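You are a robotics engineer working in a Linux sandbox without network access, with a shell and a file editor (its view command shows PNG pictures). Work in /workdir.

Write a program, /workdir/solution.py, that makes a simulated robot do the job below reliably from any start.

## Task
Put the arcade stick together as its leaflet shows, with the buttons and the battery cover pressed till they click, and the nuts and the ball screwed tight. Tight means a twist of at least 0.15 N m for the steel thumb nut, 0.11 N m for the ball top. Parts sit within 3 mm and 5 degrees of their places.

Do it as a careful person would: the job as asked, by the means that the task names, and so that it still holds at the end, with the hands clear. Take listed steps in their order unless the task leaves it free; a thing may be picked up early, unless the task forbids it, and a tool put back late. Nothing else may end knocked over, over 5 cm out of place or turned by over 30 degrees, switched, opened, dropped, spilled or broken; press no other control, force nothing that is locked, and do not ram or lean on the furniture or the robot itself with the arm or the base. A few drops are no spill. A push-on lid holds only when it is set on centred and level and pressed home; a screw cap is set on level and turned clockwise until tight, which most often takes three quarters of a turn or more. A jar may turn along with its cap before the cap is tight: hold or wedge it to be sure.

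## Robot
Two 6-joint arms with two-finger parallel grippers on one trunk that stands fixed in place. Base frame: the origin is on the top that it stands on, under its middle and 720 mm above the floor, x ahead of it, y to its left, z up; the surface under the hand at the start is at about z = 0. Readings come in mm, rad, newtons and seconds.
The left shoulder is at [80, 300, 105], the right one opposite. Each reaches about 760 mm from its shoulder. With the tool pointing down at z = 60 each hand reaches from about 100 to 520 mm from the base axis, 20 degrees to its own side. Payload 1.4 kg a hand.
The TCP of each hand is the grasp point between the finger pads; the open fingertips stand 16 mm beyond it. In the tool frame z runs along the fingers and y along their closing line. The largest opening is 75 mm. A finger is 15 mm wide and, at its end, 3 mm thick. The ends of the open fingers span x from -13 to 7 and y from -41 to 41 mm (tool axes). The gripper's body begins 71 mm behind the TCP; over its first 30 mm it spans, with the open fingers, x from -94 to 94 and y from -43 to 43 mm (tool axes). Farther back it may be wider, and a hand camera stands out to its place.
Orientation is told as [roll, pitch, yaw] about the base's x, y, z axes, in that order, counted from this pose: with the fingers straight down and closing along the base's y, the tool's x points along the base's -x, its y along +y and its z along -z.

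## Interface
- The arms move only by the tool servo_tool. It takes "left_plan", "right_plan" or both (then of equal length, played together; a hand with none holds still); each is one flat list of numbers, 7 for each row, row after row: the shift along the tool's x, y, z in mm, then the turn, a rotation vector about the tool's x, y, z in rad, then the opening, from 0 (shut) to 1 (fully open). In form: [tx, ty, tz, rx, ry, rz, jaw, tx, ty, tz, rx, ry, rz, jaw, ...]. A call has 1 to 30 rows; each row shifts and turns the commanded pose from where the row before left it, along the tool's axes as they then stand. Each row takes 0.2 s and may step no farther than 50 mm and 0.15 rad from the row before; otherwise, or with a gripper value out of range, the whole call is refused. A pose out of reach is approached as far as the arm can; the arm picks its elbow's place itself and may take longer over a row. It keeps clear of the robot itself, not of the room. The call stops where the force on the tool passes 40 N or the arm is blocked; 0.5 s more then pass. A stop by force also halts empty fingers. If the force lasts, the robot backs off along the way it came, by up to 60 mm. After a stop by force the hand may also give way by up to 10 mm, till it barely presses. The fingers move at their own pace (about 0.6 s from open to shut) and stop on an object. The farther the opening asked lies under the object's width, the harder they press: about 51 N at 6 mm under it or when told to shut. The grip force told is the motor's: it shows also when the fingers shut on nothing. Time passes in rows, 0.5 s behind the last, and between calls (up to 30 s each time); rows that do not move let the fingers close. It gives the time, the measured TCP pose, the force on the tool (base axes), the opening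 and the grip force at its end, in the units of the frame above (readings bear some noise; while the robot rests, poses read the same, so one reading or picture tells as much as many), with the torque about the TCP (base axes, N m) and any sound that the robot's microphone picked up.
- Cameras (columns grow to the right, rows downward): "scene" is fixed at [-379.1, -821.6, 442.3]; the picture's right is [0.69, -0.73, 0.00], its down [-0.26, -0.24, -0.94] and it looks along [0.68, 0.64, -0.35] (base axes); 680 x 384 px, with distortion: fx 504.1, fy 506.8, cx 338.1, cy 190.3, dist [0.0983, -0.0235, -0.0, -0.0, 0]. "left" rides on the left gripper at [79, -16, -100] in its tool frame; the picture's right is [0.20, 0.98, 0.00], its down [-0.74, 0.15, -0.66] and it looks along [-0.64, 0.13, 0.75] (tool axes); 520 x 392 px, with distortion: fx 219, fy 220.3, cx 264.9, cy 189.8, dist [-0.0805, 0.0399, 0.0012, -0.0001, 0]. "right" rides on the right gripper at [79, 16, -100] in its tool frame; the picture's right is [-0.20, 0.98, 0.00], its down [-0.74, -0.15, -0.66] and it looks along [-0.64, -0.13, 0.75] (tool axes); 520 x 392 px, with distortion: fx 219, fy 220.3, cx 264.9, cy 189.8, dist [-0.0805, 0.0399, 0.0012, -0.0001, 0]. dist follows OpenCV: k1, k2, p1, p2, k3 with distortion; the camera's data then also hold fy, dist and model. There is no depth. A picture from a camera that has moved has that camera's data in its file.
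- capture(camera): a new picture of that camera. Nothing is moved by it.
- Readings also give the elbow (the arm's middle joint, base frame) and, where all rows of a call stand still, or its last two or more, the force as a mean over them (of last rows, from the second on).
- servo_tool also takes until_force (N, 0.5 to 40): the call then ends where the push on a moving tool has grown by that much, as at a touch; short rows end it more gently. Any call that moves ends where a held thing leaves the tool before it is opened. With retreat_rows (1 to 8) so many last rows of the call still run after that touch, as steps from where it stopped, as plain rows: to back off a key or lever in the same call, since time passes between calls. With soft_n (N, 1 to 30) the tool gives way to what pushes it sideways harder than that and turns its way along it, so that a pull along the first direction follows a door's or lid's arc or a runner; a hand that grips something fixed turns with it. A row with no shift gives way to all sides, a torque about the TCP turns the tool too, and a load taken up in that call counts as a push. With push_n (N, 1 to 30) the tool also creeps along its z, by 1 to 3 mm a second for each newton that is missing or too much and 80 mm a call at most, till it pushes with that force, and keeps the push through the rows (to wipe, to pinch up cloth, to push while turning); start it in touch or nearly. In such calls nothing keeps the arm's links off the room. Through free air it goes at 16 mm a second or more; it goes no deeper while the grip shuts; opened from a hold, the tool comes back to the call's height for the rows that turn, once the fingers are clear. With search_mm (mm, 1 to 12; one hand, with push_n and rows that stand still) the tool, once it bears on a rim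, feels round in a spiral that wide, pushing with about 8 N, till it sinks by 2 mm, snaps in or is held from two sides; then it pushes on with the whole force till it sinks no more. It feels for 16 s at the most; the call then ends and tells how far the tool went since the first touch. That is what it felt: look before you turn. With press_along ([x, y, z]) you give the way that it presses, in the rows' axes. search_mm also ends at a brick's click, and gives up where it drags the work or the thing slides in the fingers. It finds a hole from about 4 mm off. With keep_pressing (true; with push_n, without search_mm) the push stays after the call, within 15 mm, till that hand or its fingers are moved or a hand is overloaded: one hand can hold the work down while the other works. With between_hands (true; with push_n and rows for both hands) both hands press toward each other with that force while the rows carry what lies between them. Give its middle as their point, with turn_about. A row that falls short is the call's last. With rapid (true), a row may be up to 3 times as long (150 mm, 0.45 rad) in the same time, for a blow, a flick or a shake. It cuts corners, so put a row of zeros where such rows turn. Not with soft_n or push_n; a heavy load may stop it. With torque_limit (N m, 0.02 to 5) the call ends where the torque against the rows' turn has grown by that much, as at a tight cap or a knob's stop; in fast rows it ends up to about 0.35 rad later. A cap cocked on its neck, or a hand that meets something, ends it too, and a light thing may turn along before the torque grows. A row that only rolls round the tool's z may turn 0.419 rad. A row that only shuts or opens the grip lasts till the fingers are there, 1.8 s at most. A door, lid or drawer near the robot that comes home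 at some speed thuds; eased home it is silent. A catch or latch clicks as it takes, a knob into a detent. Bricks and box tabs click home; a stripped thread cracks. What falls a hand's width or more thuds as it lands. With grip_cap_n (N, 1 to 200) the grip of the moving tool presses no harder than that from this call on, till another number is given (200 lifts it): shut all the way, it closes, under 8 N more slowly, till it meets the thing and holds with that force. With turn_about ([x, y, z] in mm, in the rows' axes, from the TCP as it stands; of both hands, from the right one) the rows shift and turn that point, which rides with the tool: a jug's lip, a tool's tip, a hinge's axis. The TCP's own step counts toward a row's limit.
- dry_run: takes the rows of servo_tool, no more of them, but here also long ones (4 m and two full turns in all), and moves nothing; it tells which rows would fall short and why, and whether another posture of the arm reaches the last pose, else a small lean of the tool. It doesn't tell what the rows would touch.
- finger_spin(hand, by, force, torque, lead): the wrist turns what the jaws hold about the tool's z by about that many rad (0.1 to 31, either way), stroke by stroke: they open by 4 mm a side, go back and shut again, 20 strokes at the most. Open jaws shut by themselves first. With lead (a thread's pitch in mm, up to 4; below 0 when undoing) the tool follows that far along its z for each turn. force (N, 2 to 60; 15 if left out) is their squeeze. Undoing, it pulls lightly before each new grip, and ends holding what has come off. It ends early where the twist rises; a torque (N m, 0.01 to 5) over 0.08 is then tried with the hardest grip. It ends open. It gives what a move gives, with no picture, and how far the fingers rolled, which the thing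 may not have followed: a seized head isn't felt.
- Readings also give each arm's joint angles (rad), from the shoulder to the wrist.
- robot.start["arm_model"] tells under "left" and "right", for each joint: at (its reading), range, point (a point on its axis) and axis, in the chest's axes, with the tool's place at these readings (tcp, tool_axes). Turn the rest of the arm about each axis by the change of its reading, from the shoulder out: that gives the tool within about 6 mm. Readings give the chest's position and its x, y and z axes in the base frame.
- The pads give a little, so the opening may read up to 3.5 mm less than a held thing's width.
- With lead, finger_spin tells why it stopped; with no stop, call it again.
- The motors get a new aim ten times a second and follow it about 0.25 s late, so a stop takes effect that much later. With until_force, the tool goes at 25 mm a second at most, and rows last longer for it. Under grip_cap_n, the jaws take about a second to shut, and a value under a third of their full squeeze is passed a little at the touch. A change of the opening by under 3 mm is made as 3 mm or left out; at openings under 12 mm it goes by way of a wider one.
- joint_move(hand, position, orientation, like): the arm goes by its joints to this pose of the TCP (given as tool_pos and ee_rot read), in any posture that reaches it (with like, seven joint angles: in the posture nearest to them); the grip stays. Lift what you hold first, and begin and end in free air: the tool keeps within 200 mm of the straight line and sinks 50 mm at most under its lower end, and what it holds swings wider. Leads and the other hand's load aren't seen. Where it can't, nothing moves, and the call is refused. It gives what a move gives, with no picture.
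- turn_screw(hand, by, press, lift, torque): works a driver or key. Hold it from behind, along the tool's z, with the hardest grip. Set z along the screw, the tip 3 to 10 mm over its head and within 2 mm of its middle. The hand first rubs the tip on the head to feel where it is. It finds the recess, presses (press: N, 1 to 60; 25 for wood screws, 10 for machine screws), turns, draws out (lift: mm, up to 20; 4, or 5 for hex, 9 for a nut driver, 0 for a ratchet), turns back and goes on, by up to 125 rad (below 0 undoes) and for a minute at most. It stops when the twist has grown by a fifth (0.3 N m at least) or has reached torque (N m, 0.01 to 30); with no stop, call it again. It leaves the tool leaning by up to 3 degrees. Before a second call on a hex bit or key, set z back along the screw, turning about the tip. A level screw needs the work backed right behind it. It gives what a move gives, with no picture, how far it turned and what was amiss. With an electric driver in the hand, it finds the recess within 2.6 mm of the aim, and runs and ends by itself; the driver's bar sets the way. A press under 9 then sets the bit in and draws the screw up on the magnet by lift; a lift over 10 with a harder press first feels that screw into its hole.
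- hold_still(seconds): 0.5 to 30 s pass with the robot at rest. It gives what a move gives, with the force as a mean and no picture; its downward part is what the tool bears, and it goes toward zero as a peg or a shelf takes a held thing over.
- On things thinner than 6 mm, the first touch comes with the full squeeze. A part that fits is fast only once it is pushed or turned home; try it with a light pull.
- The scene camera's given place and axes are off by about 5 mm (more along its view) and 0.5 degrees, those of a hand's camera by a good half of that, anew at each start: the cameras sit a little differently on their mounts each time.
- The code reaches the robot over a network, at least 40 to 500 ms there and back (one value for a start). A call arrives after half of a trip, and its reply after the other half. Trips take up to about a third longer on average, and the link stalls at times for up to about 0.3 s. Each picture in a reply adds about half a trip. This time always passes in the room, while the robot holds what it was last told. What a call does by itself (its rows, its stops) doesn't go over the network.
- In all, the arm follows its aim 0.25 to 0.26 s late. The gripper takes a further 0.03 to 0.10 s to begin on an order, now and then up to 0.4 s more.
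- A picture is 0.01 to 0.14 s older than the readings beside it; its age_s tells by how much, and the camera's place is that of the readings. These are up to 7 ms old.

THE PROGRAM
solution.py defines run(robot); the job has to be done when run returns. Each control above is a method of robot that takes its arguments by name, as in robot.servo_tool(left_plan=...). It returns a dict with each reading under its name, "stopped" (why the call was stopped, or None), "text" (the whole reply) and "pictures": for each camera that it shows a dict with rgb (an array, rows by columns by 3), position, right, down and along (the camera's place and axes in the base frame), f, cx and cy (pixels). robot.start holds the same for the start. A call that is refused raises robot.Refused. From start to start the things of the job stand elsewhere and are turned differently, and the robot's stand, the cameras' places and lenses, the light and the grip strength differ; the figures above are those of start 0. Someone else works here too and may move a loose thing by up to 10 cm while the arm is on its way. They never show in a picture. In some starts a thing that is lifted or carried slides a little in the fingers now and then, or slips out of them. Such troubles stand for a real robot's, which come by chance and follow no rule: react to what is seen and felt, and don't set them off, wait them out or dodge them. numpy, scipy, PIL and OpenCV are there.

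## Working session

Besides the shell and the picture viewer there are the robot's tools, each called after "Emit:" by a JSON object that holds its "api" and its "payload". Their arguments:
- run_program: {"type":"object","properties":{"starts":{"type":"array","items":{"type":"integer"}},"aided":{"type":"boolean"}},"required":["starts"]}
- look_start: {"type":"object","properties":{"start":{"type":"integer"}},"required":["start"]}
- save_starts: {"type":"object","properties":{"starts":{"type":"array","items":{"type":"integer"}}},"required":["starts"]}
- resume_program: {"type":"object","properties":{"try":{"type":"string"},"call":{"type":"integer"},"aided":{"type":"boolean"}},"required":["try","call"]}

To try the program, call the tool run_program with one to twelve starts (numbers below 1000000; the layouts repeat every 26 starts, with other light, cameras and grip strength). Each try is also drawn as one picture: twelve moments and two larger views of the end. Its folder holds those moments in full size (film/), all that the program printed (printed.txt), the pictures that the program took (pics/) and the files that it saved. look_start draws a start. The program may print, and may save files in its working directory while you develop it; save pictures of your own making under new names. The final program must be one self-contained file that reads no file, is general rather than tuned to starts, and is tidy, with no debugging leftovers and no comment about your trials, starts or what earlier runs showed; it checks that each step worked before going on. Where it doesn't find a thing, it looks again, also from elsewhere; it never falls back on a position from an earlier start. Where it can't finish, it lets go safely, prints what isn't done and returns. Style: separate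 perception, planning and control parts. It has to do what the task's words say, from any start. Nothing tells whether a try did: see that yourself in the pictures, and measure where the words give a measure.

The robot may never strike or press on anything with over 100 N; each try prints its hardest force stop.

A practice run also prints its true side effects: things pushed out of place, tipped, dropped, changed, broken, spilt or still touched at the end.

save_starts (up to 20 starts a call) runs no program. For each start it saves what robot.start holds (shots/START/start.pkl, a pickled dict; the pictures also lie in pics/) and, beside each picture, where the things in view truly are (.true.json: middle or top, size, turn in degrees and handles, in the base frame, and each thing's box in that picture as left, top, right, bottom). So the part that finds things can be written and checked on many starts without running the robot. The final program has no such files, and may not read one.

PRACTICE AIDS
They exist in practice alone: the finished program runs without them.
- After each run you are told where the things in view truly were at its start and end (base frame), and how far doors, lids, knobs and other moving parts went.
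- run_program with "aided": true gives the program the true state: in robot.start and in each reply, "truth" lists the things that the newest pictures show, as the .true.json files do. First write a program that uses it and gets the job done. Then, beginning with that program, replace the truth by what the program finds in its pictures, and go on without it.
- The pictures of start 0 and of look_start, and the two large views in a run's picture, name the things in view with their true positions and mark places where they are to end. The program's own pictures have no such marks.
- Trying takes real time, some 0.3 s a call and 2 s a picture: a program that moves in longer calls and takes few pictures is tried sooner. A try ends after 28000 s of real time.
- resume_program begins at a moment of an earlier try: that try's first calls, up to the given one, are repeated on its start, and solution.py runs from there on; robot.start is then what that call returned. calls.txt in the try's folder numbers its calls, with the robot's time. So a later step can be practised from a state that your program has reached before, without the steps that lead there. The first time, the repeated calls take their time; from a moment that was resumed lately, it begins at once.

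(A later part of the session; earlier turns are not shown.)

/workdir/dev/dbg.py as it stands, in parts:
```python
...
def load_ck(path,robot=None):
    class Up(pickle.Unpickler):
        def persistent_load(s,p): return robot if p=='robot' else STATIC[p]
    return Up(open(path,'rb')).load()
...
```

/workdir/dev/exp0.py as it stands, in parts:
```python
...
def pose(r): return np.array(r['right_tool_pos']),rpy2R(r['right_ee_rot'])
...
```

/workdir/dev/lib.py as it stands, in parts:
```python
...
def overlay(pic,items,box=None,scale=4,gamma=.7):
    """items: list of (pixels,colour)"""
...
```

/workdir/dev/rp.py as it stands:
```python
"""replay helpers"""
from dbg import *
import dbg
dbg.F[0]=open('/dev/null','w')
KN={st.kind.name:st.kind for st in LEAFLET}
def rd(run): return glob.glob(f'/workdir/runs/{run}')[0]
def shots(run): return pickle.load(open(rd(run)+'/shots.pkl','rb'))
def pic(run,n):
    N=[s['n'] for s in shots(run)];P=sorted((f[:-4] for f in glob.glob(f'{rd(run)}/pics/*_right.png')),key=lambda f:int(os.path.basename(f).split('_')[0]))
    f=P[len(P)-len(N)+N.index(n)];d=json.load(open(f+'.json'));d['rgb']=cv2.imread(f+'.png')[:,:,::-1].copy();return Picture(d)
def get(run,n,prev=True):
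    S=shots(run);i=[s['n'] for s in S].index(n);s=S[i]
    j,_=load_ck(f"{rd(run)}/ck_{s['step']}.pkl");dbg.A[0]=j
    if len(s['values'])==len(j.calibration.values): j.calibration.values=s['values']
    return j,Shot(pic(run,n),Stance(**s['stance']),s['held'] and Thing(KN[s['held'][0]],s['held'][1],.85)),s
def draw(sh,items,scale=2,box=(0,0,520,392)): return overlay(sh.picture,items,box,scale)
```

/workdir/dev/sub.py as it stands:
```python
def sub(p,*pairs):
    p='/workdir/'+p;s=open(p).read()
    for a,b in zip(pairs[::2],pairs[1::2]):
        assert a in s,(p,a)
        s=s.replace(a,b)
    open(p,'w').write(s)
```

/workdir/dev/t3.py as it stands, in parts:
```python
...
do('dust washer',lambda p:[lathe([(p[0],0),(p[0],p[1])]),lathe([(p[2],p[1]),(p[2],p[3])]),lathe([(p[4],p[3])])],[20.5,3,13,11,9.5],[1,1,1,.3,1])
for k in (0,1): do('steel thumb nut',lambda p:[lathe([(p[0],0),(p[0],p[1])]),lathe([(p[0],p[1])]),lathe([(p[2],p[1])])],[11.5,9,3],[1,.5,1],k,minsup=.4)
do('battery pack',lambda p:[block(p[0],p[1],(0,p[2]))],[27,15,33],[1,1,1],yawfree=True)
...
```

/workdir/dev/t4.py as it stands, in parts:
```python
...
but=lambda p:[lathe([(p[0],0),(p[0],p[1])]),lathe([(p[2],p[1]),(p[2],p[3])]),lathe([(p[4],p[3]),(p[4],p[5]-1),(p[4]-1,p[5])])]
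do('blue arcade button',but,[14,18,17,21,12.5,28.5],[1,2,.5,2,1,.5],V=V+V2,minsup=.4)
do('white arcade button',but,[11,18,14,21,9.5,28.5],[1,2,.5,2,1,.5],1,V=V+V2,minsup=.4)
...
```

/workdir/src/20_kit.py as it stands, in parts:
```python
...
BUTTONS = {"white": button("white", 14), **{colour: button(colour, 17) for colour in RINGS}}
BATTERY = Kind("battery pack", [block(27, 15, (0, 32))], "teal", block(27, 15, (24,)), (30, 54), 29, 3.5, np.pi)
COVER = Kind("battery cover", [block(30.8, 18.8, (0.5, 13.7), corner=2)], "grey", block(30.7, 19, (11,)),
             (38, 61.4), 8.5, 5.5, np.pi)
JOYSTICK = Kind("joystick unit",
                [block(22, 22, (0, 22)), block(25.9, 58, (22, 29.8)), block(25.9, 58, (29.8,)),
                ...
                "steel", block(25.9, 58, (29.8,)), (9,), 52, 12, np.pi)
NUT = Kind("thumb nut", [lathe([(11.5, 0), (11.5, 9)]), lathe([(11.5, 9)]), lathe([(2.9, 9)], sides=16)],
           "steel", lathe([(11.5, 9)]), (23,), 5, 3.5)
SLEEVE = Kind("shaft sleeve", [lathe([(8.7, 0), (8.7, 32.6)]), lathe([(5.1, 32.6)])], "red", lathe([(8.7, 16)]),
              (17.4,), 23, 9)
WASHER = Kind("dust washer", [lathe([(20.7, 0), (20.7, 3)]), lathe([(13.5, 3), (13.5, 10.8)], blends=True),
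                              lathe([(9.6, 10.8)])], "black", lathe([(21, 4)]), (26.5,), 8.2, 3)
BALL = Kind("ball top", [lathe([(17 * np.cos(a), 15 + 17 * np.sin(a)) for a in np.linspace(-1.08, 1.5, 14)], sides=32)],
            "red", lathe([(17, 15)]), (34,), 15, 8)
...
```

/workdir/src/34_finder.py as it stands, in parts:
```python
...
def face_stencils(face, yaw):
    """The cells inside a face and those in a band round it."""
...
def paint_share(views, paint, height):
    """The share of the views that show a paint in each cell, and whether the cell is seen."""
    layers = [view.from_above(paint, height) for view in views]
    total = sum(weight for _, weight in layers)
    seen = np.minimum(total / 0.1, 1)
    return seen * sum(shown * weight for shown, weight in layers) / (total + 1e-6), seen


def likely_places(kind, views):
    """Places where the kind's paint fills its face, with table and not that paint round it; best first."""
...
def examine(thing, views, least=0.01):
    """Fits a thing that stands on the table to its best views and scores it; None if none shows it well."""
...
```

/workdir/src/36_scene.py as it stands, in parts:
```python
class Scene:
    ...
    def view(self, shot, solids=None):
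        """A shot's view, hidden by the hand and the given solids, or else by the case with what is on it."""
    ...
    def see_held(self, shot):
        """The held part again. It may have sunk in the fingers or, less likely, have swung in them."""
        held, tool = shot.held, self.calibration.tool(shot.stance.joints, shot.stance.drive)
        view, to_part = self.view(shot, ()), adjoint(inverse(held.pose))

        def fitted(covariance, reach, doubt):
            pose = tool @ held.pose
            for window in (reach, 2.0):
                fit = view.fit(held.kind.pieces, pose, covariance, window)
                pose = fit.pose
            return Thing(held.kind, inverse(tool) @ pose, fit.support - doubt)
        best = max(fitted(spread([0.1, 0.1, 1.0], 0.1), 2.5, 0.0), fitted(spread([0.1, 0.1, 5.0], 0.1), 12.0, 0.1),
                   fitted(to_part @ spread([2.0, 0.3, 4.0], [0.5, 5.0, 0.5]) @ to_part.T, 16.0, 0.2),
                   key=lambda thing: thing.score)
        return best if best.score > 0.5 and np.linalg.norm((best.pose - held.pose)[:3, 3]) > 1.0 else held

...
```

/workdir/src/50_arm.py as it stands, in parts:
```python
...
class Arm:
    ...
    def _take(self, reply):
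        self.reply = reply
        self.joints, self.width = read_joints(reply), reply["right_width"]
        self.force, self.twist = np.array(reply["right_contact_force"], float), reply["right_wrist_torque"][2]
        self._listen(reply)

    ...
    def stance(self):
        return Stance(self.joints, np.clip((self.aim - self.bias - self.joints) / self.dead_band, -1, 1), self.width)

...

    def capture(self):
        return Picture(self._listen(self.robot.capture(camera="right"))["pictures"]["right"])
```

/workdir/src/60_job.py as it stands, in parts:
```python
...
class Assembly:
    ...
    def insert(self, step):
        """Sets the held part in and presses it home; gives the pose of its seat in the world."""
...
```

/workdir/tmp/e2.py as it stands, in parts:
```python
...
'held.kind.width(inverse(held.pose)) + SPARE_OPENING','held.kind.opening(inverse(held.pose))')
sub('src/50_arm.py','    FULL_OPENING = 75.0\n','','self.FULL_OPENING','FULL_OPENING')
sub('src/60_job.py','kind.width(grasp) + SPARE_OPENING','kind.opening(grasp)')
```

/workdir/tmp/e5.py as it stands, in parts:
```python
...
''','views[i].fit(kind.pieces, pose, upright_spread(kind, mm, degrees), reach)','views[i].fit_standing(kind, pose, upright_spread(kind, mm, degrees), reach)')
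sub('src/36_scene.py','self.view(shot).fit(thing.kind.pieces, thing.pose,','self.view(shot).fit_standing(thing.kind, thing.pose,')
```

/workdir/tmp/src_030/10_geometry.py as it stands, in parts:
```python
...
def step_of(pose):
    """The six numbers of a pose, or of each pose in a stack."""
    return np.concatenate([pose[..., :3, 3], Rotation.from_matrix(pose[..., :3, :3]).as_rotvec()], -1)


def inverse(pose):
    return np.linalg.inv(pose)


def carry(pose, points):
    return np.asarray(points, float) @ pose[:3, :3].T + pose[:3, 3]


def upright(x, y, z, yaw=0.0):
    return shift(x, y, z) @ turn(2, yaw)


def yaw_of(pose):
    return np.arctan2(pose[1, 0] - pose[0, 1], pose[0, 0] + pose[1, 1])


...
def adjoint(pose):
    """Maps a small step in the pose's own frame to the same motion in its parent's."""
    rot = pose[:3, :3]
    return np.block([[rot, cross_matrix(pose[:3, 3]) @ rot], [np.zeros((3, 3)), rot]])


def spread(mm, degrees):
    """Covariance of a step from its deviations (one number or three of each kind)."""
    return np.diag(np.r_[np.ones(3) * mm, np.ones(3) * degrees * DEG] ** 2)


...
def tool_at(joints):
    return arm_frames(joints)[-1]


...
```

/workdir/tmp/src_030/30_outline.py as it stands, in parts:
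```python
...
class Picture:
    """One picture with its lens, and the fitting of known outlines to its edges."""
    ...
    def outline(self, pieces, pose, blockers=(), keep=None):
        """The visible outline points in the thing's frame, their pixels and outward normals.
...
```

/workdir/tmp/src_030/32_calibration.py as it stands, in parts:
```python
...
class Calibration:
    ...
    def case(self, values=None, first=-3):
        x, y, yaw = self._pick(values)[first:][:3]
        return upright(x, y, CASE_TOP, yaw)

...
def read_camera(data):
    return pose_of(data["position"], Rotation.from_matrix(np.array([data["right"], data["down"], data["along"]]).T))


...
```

View /workdir/tmp/o.png

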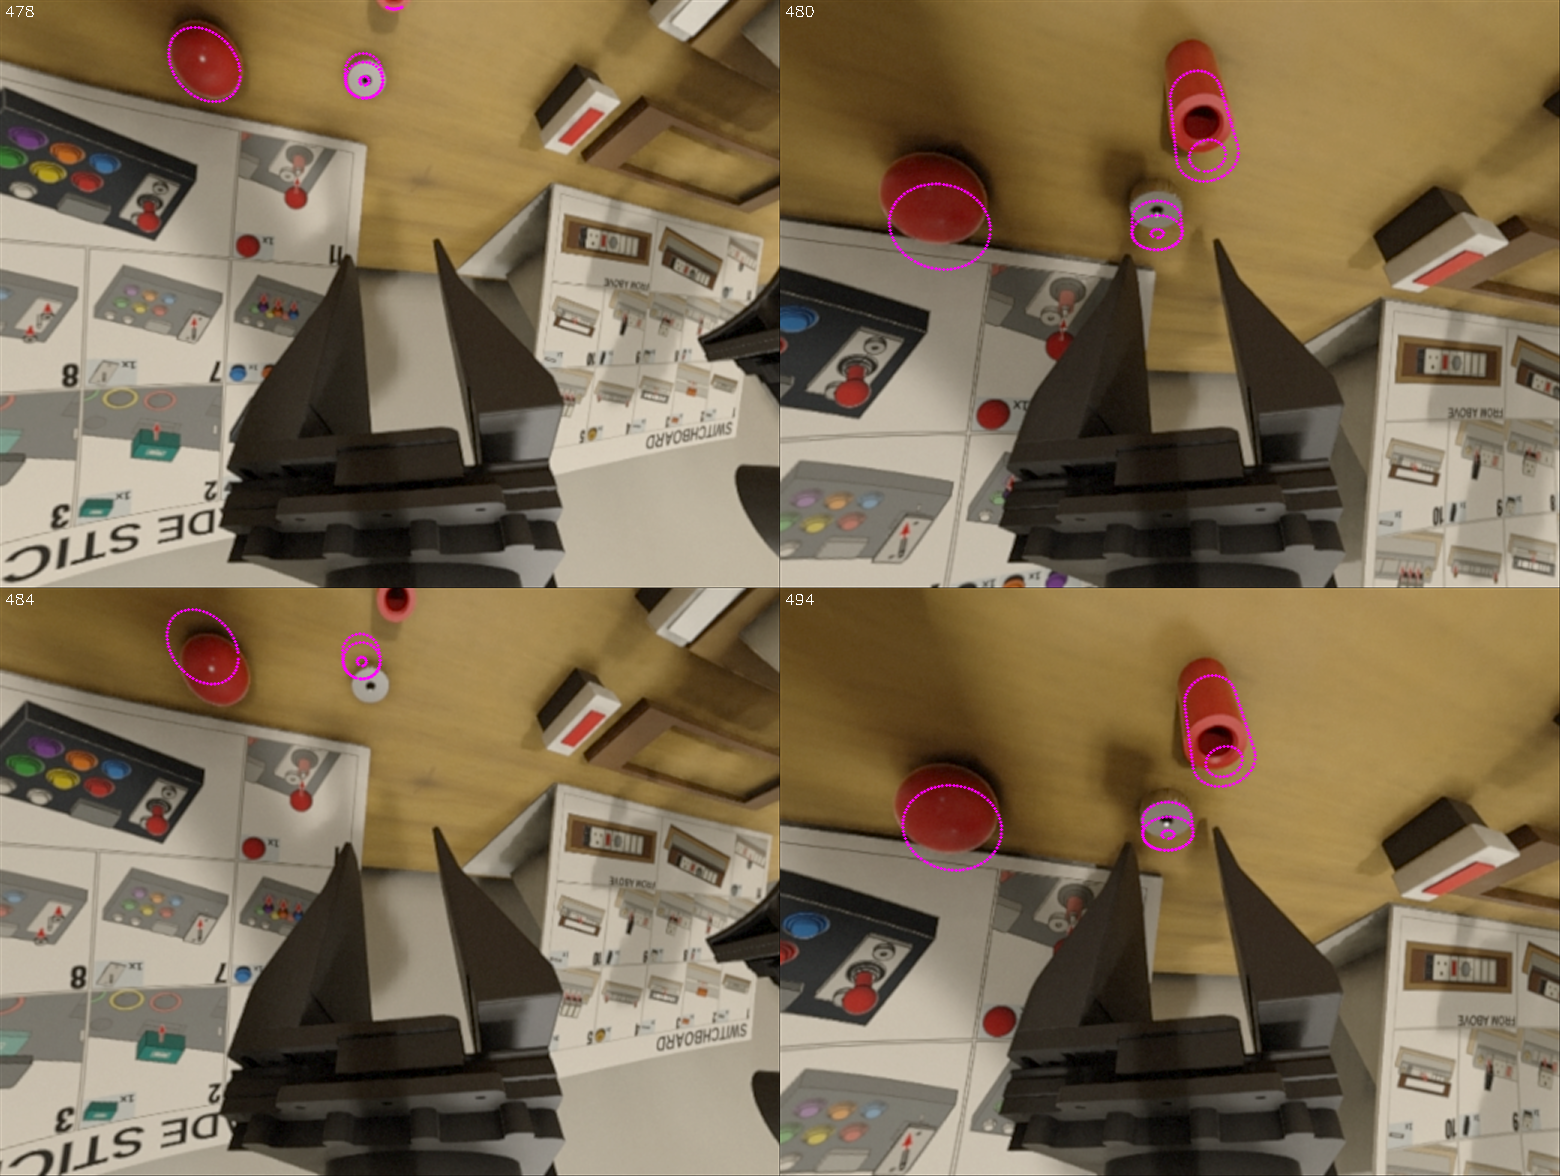

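```bash
cd /workdir && cat runs/035_start33/pics/$(ls runs/035_start33/pics | grep right.json | tail -1); cat > tmp/c1.py <<'E'
import sys;sys.path.insert(0,'/workdir/dev')
from rp import *
for d in sorted(glob.glob('/workdir/runs/035_*')):
    run=os.path.basename(d);S=shots(run);j,_=load_ck(d+'/ck_0.pkl')
    P=sorted(glob.glob(f'{d}/pics/*_right.json'),key=lambda f:int(os.path.basename(f).split('_')[0]))[-len(S):]
    E=[]
    for s,f in zip(S,P):
        data=json.load(open(f));e=step_of(inverse(tool_at(s['stance']['joints'])@j.calibration.nominal_seat)@read_camera(data))
        E.append((np.linalg.norm(e[:3]),np.linalg.norm(e[3:])/DEG,s['n'],data.get('age_s',0)))
    E=np.array(E);print(run,np.percentile(E[:,0],[50,90,100]),np.percentile(E[:,1],[50,90,100]),[(int(e[2]),round(e[0],1),round(e[1],1)) for e in E if e[0]>2][:8],E[:,3].mean())
E
OMP_NUM_THREADS=1 python tmp/c1.py
```

```text
{"position": [218.4, -162.2, 215.0], "right": [-0.4647, 0.8816, 0.084], "down": [0.6642, 0.2842, 0.6914], "along": [0.5857, 0.3771, -0.7176], "f": 219.0, "cx": 264.9, "cy": 189.8, "fy": 220.3, "dist": [-0.0805, 0.0399, 0.0012, -0.0001, 0], "model": "radial", "age_s": 0.098}035_start27 [0.37 0.72 2.85] [0.11 0.19 0.41] [(165, np.float64(2.9), np.float64(0.4))] 0.03873148148148148
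035_start29 [0.51 0.81 1.53] [0.14 0.23 0.39] [] 0.03460396039603959
035_start31 [0.34 0.62 1.97] [0.07 0.15 0.39] [] 0.031088235294117642
035_start32 [0.45 0.7  1.17] [0.1  0.19 0.35] [] 0.04033673469387755
035_start33 [0.47 0.89 2.74] [0.12 0.26 0.87] [(478, np.float64(2.0), np.float64(0.6)), (480, np.float64(2.7), np.float64(0.7)), (484, np.float64(2.6), np.float64(0.9))] 0.08523853211009173
035_start35 [0.36 0.6  1.07] [0.09 0.16 0.22] [] 0.02957758620689655
035_start36 [0.41 0.63 3.43] [0.1  0.18 0.63] [(249, np.float64(3.4), np.float64(0.3))] 0.03461627906976744
035_start37 [0.31 0.6  2.08] [0.1  0.14 0.48] [(101, np.float64(2.1), np.float64(0.5))] 0.03294059405940594
035_start38 [0.41 0.65 1.07] [0.08 0.13 0.16] [] 0.035764150943396224
035_start42 [0.3  0.57 1.59] [0.11 0.15 0.3 ] [] 0.04078431372549019
035_start44 [0.31 0.56 0.96] [0.07 0.11 0.25] [] 0.03773770491803279
035_start50 [0.45 0.66 0.79] [0.09 0.18 0.26] [] 0.029421568627450982
```

```bash
cd /workdir && cp -r src tmp/src_035 && cat > dev/t30.py <<'E'
"""single-view candidates: true vs false, with score / table share / clutter distance"""
import sys;sys.path.insert(0,'/workdir/dev')
from rp import *
TN={'battery pack':'battery pack','battery cover':'battery cover','joystick unit':'joystick unit','thumb nut':'steel thumb nut','shaft sleeve':'shaft sleeve','dust washer':'dust washer','ball top':'ball top'}
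def tname(k): return TN.get(k.name) or k.name.replace(' button',' arcade button')
out=[]
for run in sys.argv[2:]:
    S=shots(run)
    for s in S[::4]:
        if s['held'] or not s['truth']: continue
        try: j,sh,_=get(run,s['n'])
        except Exception as e: continue
        T=s['truth'];c=[t for t in T if 'case' in t['name']]
        if c: M=j.calibration.case()@inverse(upright(*c[0]['centre'][:2],46,(c[0]['yaw'])*DEG))
        v=j.scene.view(sh)
        for kind in (COVER,JOYSTICK,NUT,SLEEVE,WASHER,BALL,BUTTONS['white'],BUTTONS['red'],BATTERY):
            share,seen=paint_share([v],'wood',kind.face.centre[2])
            for p in likely_places(kind,[v])[:5]:
                t=examine(p,[v])
                if not t or t.score<.62: continue
                band=face_stencils(kind.face,yaw_of(p.pose))[1]
                i,k=np.round((p.pose[:2,3]-CELLS[0,0])/CELL).astype(int)
                table=(cv2.filter2D(share,-1,band)/(cv2.filter2D(seen,-1,band)+.1*band.sum()))[i,k]
                d=[(np.linalg.norm(carry(M,x['centre'])[:2]-t.pose[:2,3]),x['name']) for x in T]
                true=any(dd<12 and n==tname(kind) for dd,n in d)
                cl=np.linalg.norm(j.scene.clutter[:,:2]-t.pose[:2,3],axis=1).min()
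                out.append((run,s['n'],kind.name,true,round(t.score,2),round(float(p.score),2),round(float(table),2),round(cl),t.pose[:2,3].round().tolist(),min(d)[1] if min(d)[0]<25 else ''))
pickle.dump(out,open(sys.argv[1],'wb'))
E
export OMP_NUM_THREADS=1; (python dev/t30.py tmp/fp1.pkl 035_start27 035_start29 035_start31 035_start32 035_start33 035_start35 & python dev/t30.py tmp/fp2.pkl 035_start36 035_start37 035_start38 035_start42 035_start44 035_start50; wait); python - <<'E'
import pickle,numpy as np,collections
o=pickle.load(open('/workdir/tmp/fp1.pkl','rb'))+pickle.load(open('/workdir/tmp/fp2.pkl','rb'))
print(len(o))
for k in dict.fromkeys(x[2] for x in o):
    T=np.array([x[4:8] for x in o if x[2]==k and x[3]]);F=[x for x in o if x[2]==k and not x[3]]
    print(k,len(T),'true pct5/25 score',np.percentile(T[:,0],[5,25]).round(2),'paint',np.percentile(T[:,1],[5,25]).round(2),'table',np.percentile(T[:,2],[1,5,25]).round(2),'clut',T[:,3].min(),'| false',len(F),'off clutter',sum(x[7]>8 for x in F),'& table',sum(x[7]>8 and x[6]>.2 for x in F))
    for x in sorted([x for x in F if x[7]>8 and x[6]>.2 and np.hypot(x[8][0]-60,x[8][1]+300)<560],key=lambda x:-x[4])[:6]: print('     ',x)
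E
```

```text
1192
battery cover 47 true pct5/25 score [0.95 0.97] paint [0.69 0.82] table [0.76 0.78 0.84] clut 189.0 | false 243 off clutter 178 & table 170
      ('035_start27', 387, 'battery cover', False, np.float64(1.0), 0.52, 0.66, 55, [427.0, -223.0], '')
      ('035_start32', 35, 'battery cover', False, np.float64(1.0), 0.57, 0.62, 46, [452.0, -236.0], '')
      ('035_start38', 124, 'battery cover', False, np.float64(1.0), 0.45, 0.44, 45, [486.0, -623.0], '')
      ('035_start35', 156, 'battery cover', False, np.float64(0.96), 0.79, 0.85, 79, [413.0, -256.0], '')
      ('035_start42', 27, 'battery cover', False, np.float64(0.96), 0.73, 0.76, 249, [86.0, -238.0], '')
      ('035_start29', 224, 'battery cover', False, np.float64(0.95), 0.42, 0.31, 163, [485.0, -632.0], '')
white button 107 true pct5/25 score [0.9  0.96] paint [0.57 0.64] table [0.52 0.56 0.65] clut 44.0 | false 49 off clutter 44 & table 38
      ('035_start37', 49, 'white button', False, np.float64(0.9), 0.81, 0.78, 36, [221.0, -608.0], '')
      ('035_start36', 35, 'white button', False, np.float64(0.88), 0.52, 0.89, 156, [402.0, -32.0], '')
      ('035_start31', 122, 'white button', False, np.float64(0.79), 0.58, 0.59, 24, [276.0, -620.0], '')
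      ('035_start36', 129, 'white button', False, np.float64(0.79), 0.64, 0.67, 38, [330.0, -618.0], '')
      ('035_start36', 329, 'white button', False, np.float64(0.79), 0.74, 0.86, 192, [367.0, 16.0], 'steel thumb nut')
      ('035_start42', 330, 'white button', False, np.float64(0.78), 0.71, 0.84, 80, [467.0, -97.0], 'steel thumb nut')
red button 98 true pct5/25 score [0.77 0.86] paint [0.62 0.72] table [0.47 0.54 0.67] clut 96.0 | false 84 off clutter 62 & table 59
      ('035_start33', 486, 'red button', False, np.float64(1.0), 0.88, 0.91, 48, [480.0, -92.0], '')
      ('035_start37', 639, 'red button', False, np.float64(1.0), 0.87, 0.9, 86, [479.0, 16.0], '')
      ('035_start36', 230, 'red button', False, np.float64(0.98), 0.22, 0.23, 46, [510.0, -301.0], 'orange arcade button')
      ('035_start38', 731, 'red button', False, np.float64(0.96), 0.86, 0.9, 81, [412.0, -28.0], 'ball top')
      ('035_start44', 891, 'red button', False, np.float64(0.86), 0.54, 0.5, 119, [365.0, -27.0], 'ball top')
      ('035_start44', 891, 'red button', False, np.float64(0.86), 0.53, 0.44, 119, [364.0, -27.0], 'ball top')
battery pack 18 true pct5/25 score [0.93 0.96] paint [0.48 0.52] table [0.43 0.46 0.53] clut 155.0 | false 0 off clutter 0 & table 0
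thumb nut 88 true pct5/25 score [0.86 0.94] paint [0.66 0.8 ] table [0.73 0.78 0.87] clut 54.0 | false 68 off clutter 55 & table 55
      ('035_start29', 49, 'thumb nut', False, np.float64(1.0), 0.58, 0.58, 118, [318.0, -526.0], '')
      ('035_start42', 35, 'thumb nut', False, np.float64(1.0), 0.49, 0.54, 133, [511.0, -541.0], '')
      ('035_start35', 116, 'thumb nut', False, np.float64(0.93), 0.55, 0.64, 100, [252.0, -534.0], '')
      ('035_start33', 45, 'thumb nut', False, np.float64(0.88), 0.58, 0.62, 99, [370.0, -561.0], '')
      ('035_start42', 48, 'thumb nut', False, np.float64(0.88), 0.59, 0.67, 98, [407.0, -553.0], '')
      ('035_start36', 45, 'thumb nut', False, np.float64(0.87), 0.66, 0.71, 121, [350.0, -535.0], 'white arcade button')
shaft sleeve 60 true pct5/25 score [0.8  0.88] paint [0.53 0.59] table [0.42 0.52 0.62] clut 43.0 | false 33 off clutter 14 & table 10
      ('035_start27', 35, 'shaft sleeve', False, np.float64(0.75), 0.61, 0.68, 202, [278.0, -393.0], 'red arcade button')
      ('035_start32', 35, 'shaft sleeve', False, np.float64(0.75), 0.61, 0.52, 66, [426.0, -79.0], 'shaft sleeve')
      ('035_start29', 27, 'shaft sleeve', False, np.float64(0.74), 0.64, 0.6, 199, [229.0, 6.0], 'shaft sleeve')
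      ('035_start50', 128, 'shaft sleeve', False, np.float64(0.68), 0.63, 0.76, 193, [353.0, -343.0], 'red arcade button')
      ('035_start32', 164, 'shaft sleeve', False, np.float64(0.67), 0.49, 0.79, 198, [300.0, -399.0], 'red arcade button')
      ('035_start42', 678, 'shaft sleeve', False, np.float64(0.66), 0.48, 0.44, 76, [477.0, 13.0], '')
dust washer 46 true pct5/25 score [0.81 0.92] paint [0.51 0.59] table [0.74 0.78 0.87] clut 107.0 | false 24 off clutter 11 & table 10
      ('035_start32', 187, 'dust washer', False, np.float64(0.88), 0.54, 0.48, 125, [145.0, -643.0], '')
      ('035_start32', 48, 'dust washer', False, np.float64(0.85), 0.37, 0.33, 56, [215.0, -694.0], '')
      ('035_start32', 35, 'dust washer', False, np.float64(0.62), 0.36, 0.89, 98, [413.0, 51.0], 'steel thumb nut')
      ('035_start50', 107, 'dust washer', False, np.float64(0.62), 0.27, 0.79, 150, [349.0, -506.0], 'white arcade button')
ball top 40 true pct5/25 score [0.78 0.88] paint [0.51 0.56] table [0.39 0.45 0.55] clut 58.0 | false 117 off clutter 101 & table 100
      ('035_start27', 11, 'ball top', False, np.float64(1.0), 0.63, 0.59, 79, [401.0, -30.0], '')
      ('035_start27', 27, 'ball top', False, np.float64(1.0), 0.85, 0.87, 208, [272.0, -400.0], 'red arcade button')
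      ('035_start27', 35, 'ball top', False, np.float64(1.0), 0.57, 0.6, 78, [402.0, -31.0], '')
      ('035_start27', 224, 'ball top', False, np.float64(1.0), 0.87, 0.88, 207, [273.0, -400.0], 'red arcade button')
      ('035_start27', 248, 'ball top', False, np.float64(1.0), 0.8, 0.84, 208, [273.0, -399.0], 'red arcade button')
      ('035_start32', 11, 'ball top', False, np.float64(1.0), 0.63, 0.6, 98, [394.0, -35.0], '')
joystick unit 47 true pct5/25 score [0.73 0.82] paint [0.44 0.5 ] table [0.36 0.39 0.5 ] clut 52.0 | false 23 off clutter 15 & table 15
      ('035_start44', 199, 'joystick unit', False, np.float64(0.93), 0.52, 0.76, 105, [375.0, -180.0], '')
      ('035_start36', 11, 'joystick unit', False, np.float64(0.77), 0.52, 0.75, 272, [151.0, -370.0], '')
      ('035_start32', 589, 'joystick unit', False, np.float64(0.73), 0.49, 0.77, 13, [233.0, 208.0], '')
      ('035_start31', 11, 'joystick unit', False, np.float64(0.71), 0.48, 0.58, 89, [409.0, -231.0], '')
      ('035_start27', 554, 'joystick unit', False, np.float64(0.68), 0.52, 0.6, 21, [265.0, 214.0], '')
      ('035_start33', 35, 'joystick unit', False, np.float64(0.66), 0.46, 0.37, 35, [493.0, -242.0], '')
```

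```bash
cd /workdir && cat > tmp/v5.py <<'E'
import sys;sys.path.insert(0,'/workdir/dev')
from rp import *
o=pickle.load(open('/workdir/tmp/fp1.pkl','rb'))+pickle.load(open('/workdir/tmp/fp2.pkl','rb'))
F=sorted([x for x in o if x[2]==sys.argv[1] and not x[3] and x[7]>8 and x[6]>.2 and np.hypot(x[8][0]-60,x[8][1]+300)<560],key=lambda x:-x[4])[:int(sys.argv[2])]
ims=[]
for x in F:
    j,sh,_=get(x[0],x[1]);v=j.scene.view(sh);kind=KN[x[2]]
    ts=[examine(p,[v]) for p in likely_places(kind,[v])[:5]];t=min(filter(None,ts),key=lambda t:np.linalg.norm(t.pose[:2,3]-x[8]))
    pts,px,_=sh.picture.outline(kind.pieces,v.back@t.pose,v.blockers)
    c=px.mean(0);h=60;im=overlay(sh.picture,[(px,(255,0,255))],(c[0]-h,c[1]-h,c[0]+h,c[1]+h),2.5);im=cv2.resize(im,(300,300));cv2.putText(im,f'{x[0][9:]} {x[1]} s{x[4]} p{x[5]} t{x[6]} n{len(px)}',(4,16),0,.45,(0,255,255));ims.append(im)
while len(ims)%5: ims.append(0*ims[0])
cv2.imwrite('/workdir/tmp/o.png',np.vstack([np.hstack(ims[k:k+5]) for k in range(0,len(ims),5)]))
E
OMP_NUM_THREADS=1 python tmp/v5.py 'battery cover' 15
```

```text
(no output)
```

View /workdir/tmp/o.png

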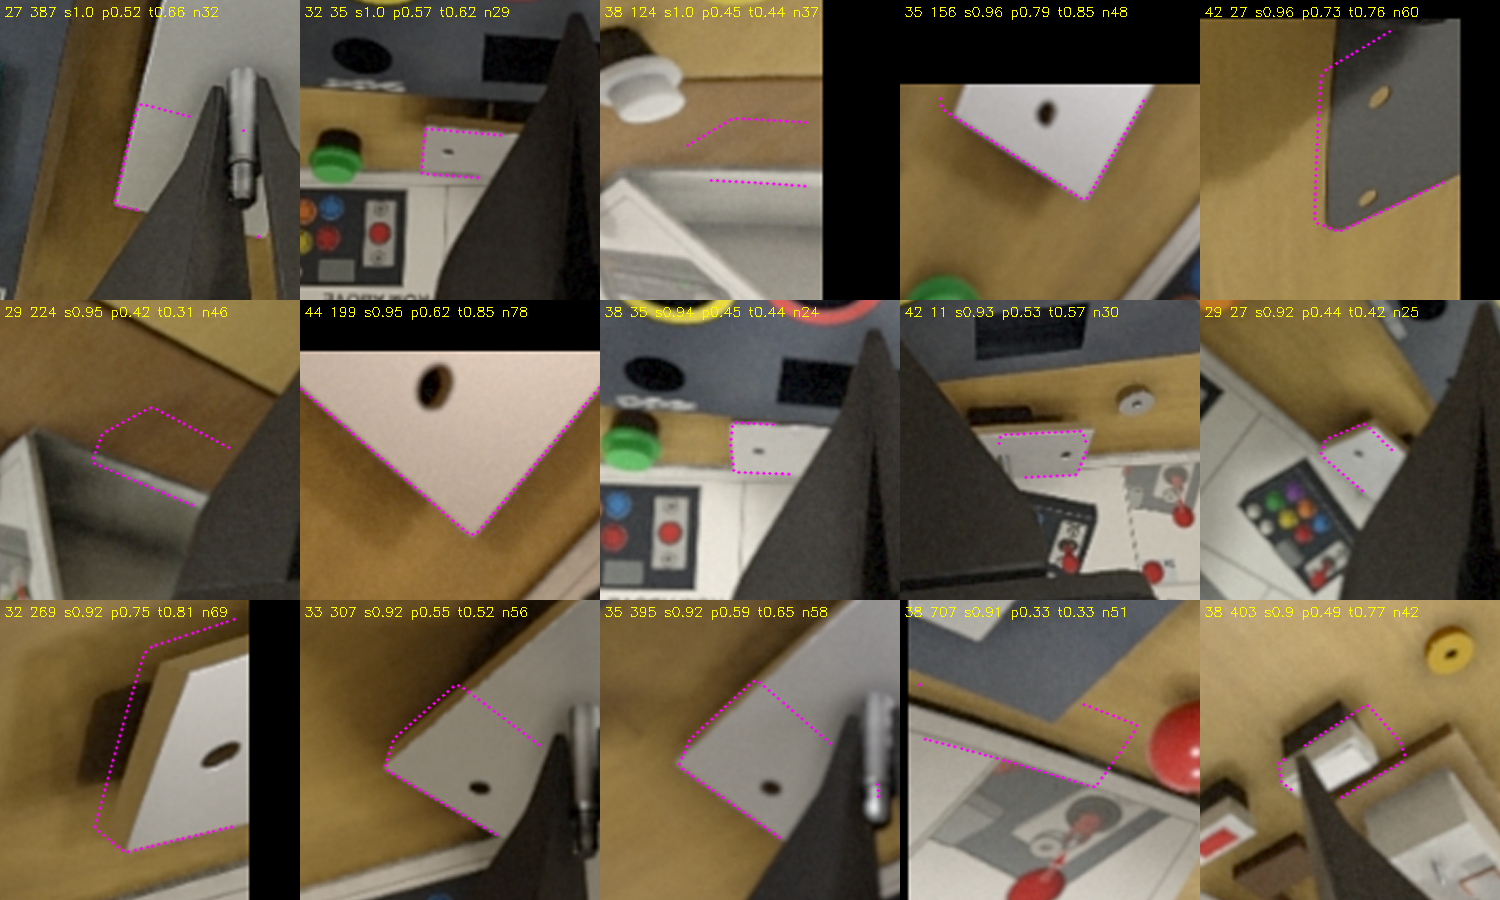

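```bash
cd /workdir && cat > dev/t31.py <<'E'
import sys;sys.path.insert(0,'/workdir/dev')
from rp import *
for d in sorted(sum((glob.glob('/workdir/runs/'+p) for p in sys.argv[1:]),[])):
    run=os.path.basename(d)
    try: S=shots(run)
    except Exception: continue
    seen={}
    for i,s in enumerate(S):
        if not s['held']: continue
        seen[s['step']]=seen.get(s['step'],0)+1
        if seen[s['step']]>3: continue
        try: j,sh,_=get(run,s['n'])
        except Exception: continue
        held,tool=sh.held,j.calibration.tool(sh.stance.joints,sh.stance.drive)
        view,to_part=j.scene.view(sh,()),adjoint(inverse(held.pose))
        def fitted(cov,reach):
            pose=tool@held.pose
            for w in (reach,2.0):
                fit=view.fit(held.kind.pieces,pose,cov,w);pose=fit.pose
            P=inverse(tool)@pose
            return fit.support,(P-held.pose)[:3,3],step_of(inverse(held.pose)@P)[3:]
        a=fitted(spread([.1,.1,1.],.1),2.5);b=fitted(spread([.1,.1,5.],.1),12.);c=fitted(to_part@spread([2,.3,4],[.5,5,.5])@to_part.T,16.)
        if a[0]<.55 or b[0]-.1>a[0] or c[0]-.2>a[0]: print(run,s['n'],held.kind.name,seen[s['step']],'stay %.2f dz %.1f | sink %.2f dz %.1f | swing %.2f'%(a[0],a[1][2],b[0],b[1][2],c[0]),c[1].round(1),'%.0f'%(np.linalg.norm(c[2])/DEG))
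E
export OMP_NUM_THREADS=1; (python dev/t31.py '035_*' > tmp/h1.txt & python dev/t31.py '03[0-4]_*' > tmp/h2.txt; wait); cat tmp/h1.txt tmp/h2.txt
```

```text
035_start27 413 thumb nut 1 stay 0.47 dz 0.1 | sink 0.70 dz -7.4 | swing 0.90 [-3.3 -0.9 -3.5] 1
035_start29 87 battery cover 3 stay 0.77 dz 0.2 | sink 0.77 dz 0.2 | swing 0.98 [ 0.5  0.2 -0.8] 3
035_start31 81 battery cover 1 stay 0.63 dz -0.2 | sink 0.64 dz -0.2 | swing 0.84 [-0.9 -0.1  0.6] 1
035_start31 83 battery cover 2 stay 0.74 dz 0.2 | sink 0.74 dz 0.2 | swing 0.97 [ 0.1  0.1 -0.2] 2
035_start35 171 green button 2 stay 0.60 dz 0.1 | sink 0.58 dz 0.1 | swing 0.80 [ 4.8  0.1 -1.9] 9
035_start37 109 white button 1 stay 0.63 dz 0.4 | sink 0.58 dz 8.2 | swing 0.97 [5.1 1.3 1.6] 1
035_start38 101 battery pack 1 stay 0.77 dz 1.5 | sink 0.80 dz 1.5 | swing 1.00 [-1.3 -0.1  2.4] 2
035_start38 129 battery cover 2 stay 0.74 dz -0.7 | sink 0.74 dz -0.7 | swing 0.98 [ 0.5  0.1 -0.9] 3
035_start42 82 battery cover 3 stay 0.70 dz -1.1 | sink 0.70 dz -1.1 | swing 0.94 [ 1.1  0.2 -1.5] 4
035_start44 214 green button 2 stay 0.63 dz 0.8 | sink 0.63 dz 0.8 | swing 0.85 [ 3.8  0.2 -1.1] 8
035_start50 664 ball top 1 stay 0.65 dz -0.1 | sink 0.65 dz -0.2 | swing 0.95 [ 2.5  0.6 -1.9] 3
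030_start13 72 battery cover 1 stay 0.67 dz -0.5 | sink 0.67 dz -0.5 | swing 0.95 [-0.8  0.1 -0.3] 2
030_start13 719 ball top 2 stay 0.72 dz -0.4 | sink 0.72 dz -0.4 | swing 1.00 [-2.8 -0.2  2.6] 4
030_start13 725 ball top 3 stay 0.74 dz -0.4 | sink 0.74 dz -0.4 | swing 0.98 [-2.7 -0.2  2.6] 3
030_start8 79 battery cover 1 stay 0.63 dz 2.4 | sink 0.63 dz 2.5 | swing 0.91 [-0.5 -0.   3.6] 3
030_start8 81 battery cover 2 stay 0.60 dz -0.1 | sink 0.60 dz -0.1 | swing 0.97 [ 1.9  0.3 -2.9] 4
030_start8 85 battery cover 3 stay 0.59 dz -0.1 | sink 0.59 dz -0.1 | swing 0.96 [ 1.8  0.3 -2.8] 4
032_start10 79 battery cover 2 stay 0.67 dz 0.0 | sink 0.67 dz 0.0 | swing 0.98 [ 1.6  0.4 -2.2] 3
032_start12 147 battery cover 2 stay 0.75 dz 0.5 | sink 0.75 dz 0.6 | swing 0.99 [ 1.3  0.3 -1.3] 3
032_start16 76 battery cover 2 stay 0.72 dz -0.0 | sink 0.72 dz -0.0 | swing 0.97 [ 1.5  0.2 -1.9] 2
032_start3 82 battery cover 1 stay 0.65 dz -0.4 | sink 0.65 dz -0.4 | swing 0.98 [-0.8 -0.2  0. ] 2
032_start3 84 battery cover 2 stay 0.70 dz -0.1 | sink 0.71 dz -0.1 | swing 0.99 [-0.5 -0.1 -0.2] 2
032_start3 91 battery cover 3 stay 0.67 dz -0.2 | sink 0.67 dz -0.2 | swing 0.98 [-0.4 -0.  -0.4] 2
034_start1 178 battery cover 1 stay 0.77 dz 0.0 | sink 0.77 dz 0.0 | swing 0.98 [-0.3  0.   0.2] 2
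034_start1 180 battery cover 2 stay 0.61 dz -0.0 | sink 0.61 dz -0.0 | swing 0.94 [0.  0.1 0.1] 3
```

```bash
cd /workdir && cat dev/sub.py; cat dev/t11.py; python - <<'E'
import sys;sys.path.insert(0,'dev')
from sub import sub
sub('src/50_arm.py','''    def capture(self):
        return Picture(''','''    def capture(self):
        """A picture, taken once the arm has come to rest."""
        for _ in range(4):
            before = self.joints
            self._take(self.robot.hold_still(seconds=0.5))
            if np.abs(self.joints - before).max() < 0.003:
                break
        return Picture(''')
sub('src/36_scene.py','best.score > 0.5 and','best.score > 0.68 and')
E
```

```text
def sub(p,*pairs):
    p='/workdir/'+p;s=open(p).read()
    for a,b in zip(pairs[::2],pairs[1::2]):
        assert a in s,(p,a)
        s=s.replace(a,b)
    open(p,'w').write(s)
from sv import *
import time
ALL=[BUTTONS[c] for c in ('white','white',*RINGS)]+[BATTERY,COVER,JOYSTICK,NUT,NUT,SLEEVE,WASHER,BALL]
ims=[]
for s in map(int,sys.argv[1:]):
    L,cal0,truth=load(s);t0=time.time()
    cal=Calibration(L[0]['seat']);sc=Scene(cal);shots=[Shot(Picture(l['data']),Stance(**l['stance'])) for l in L]
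    todo=shots[:10];log=''
    for rnd in range(2):
        left=[]
        for sh in todo:
            r=sc.see_case(sh);log+='.' if r is None else 'x'
            if r is None: left.append(sh)
        todo=left;log+=' '
    for sh in shots[10:]:
        sc.see_fingers(sh);r=sc.see_case(sh);log+='.' if r is None else 'x'
    t1=time.time();V=[sc.view(sh) for sh in shots];sc.take_stock(shots,ALL);t2=time.time();sc.map_clutter(shots)
    M=cal.case()@inverse(cal0.case());out=[]
    for t in sc.loose:
        d=min([apart(M@P,t.pose) for k,P in truth if k is t.kind]+[999])
        out.append(f"{t.kind.name[:3]}{t.score:.2f}"+('' if d<4 else f'!!{d:.0f}@{t.pose[:2,3].round()}'))
    print(s,log,'places',(len(cal.values)-24)//3,len(sc.loose),'t %.0f %.0f %.0f'%(t1-t0,t2-t1,time.time()-t2),' '.join(out))
    sh,_=paint_share(V,'wood',0.);im=cv2.resize(np.dstack([sh*120]*3).astype(np.uint8),None,fx=1.5,fy=1.5)
    P=lambda p:(int((p[1]+680)/2),int(p[0]/2))
    for p in sc.clutter[np.argsort(sc.clutter[:,2])]: cv2.circle(im,P(p),1,(255-int(p[2]),0,int(p[2])),-1)
    for t in sc.loose: cv2.polylines(im,[np.array([P(q) for q in carry(t.pose,t.kind.face.points)[cv2.convexHull(t.kind.face.points[:,:2].astype(np.float32),returnPoints=False).ravel()]])],True,(0,255,0))
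    ims.append(im[::-1,::-1].copy())
mont(ims,3,f'tmp/m{sys.argv[1]}.png',sys.argv[1:])
import resource;print('peak MB',resource.getrusage(resource.RUSAGE_SELF).ru_maxrss/1024)
```

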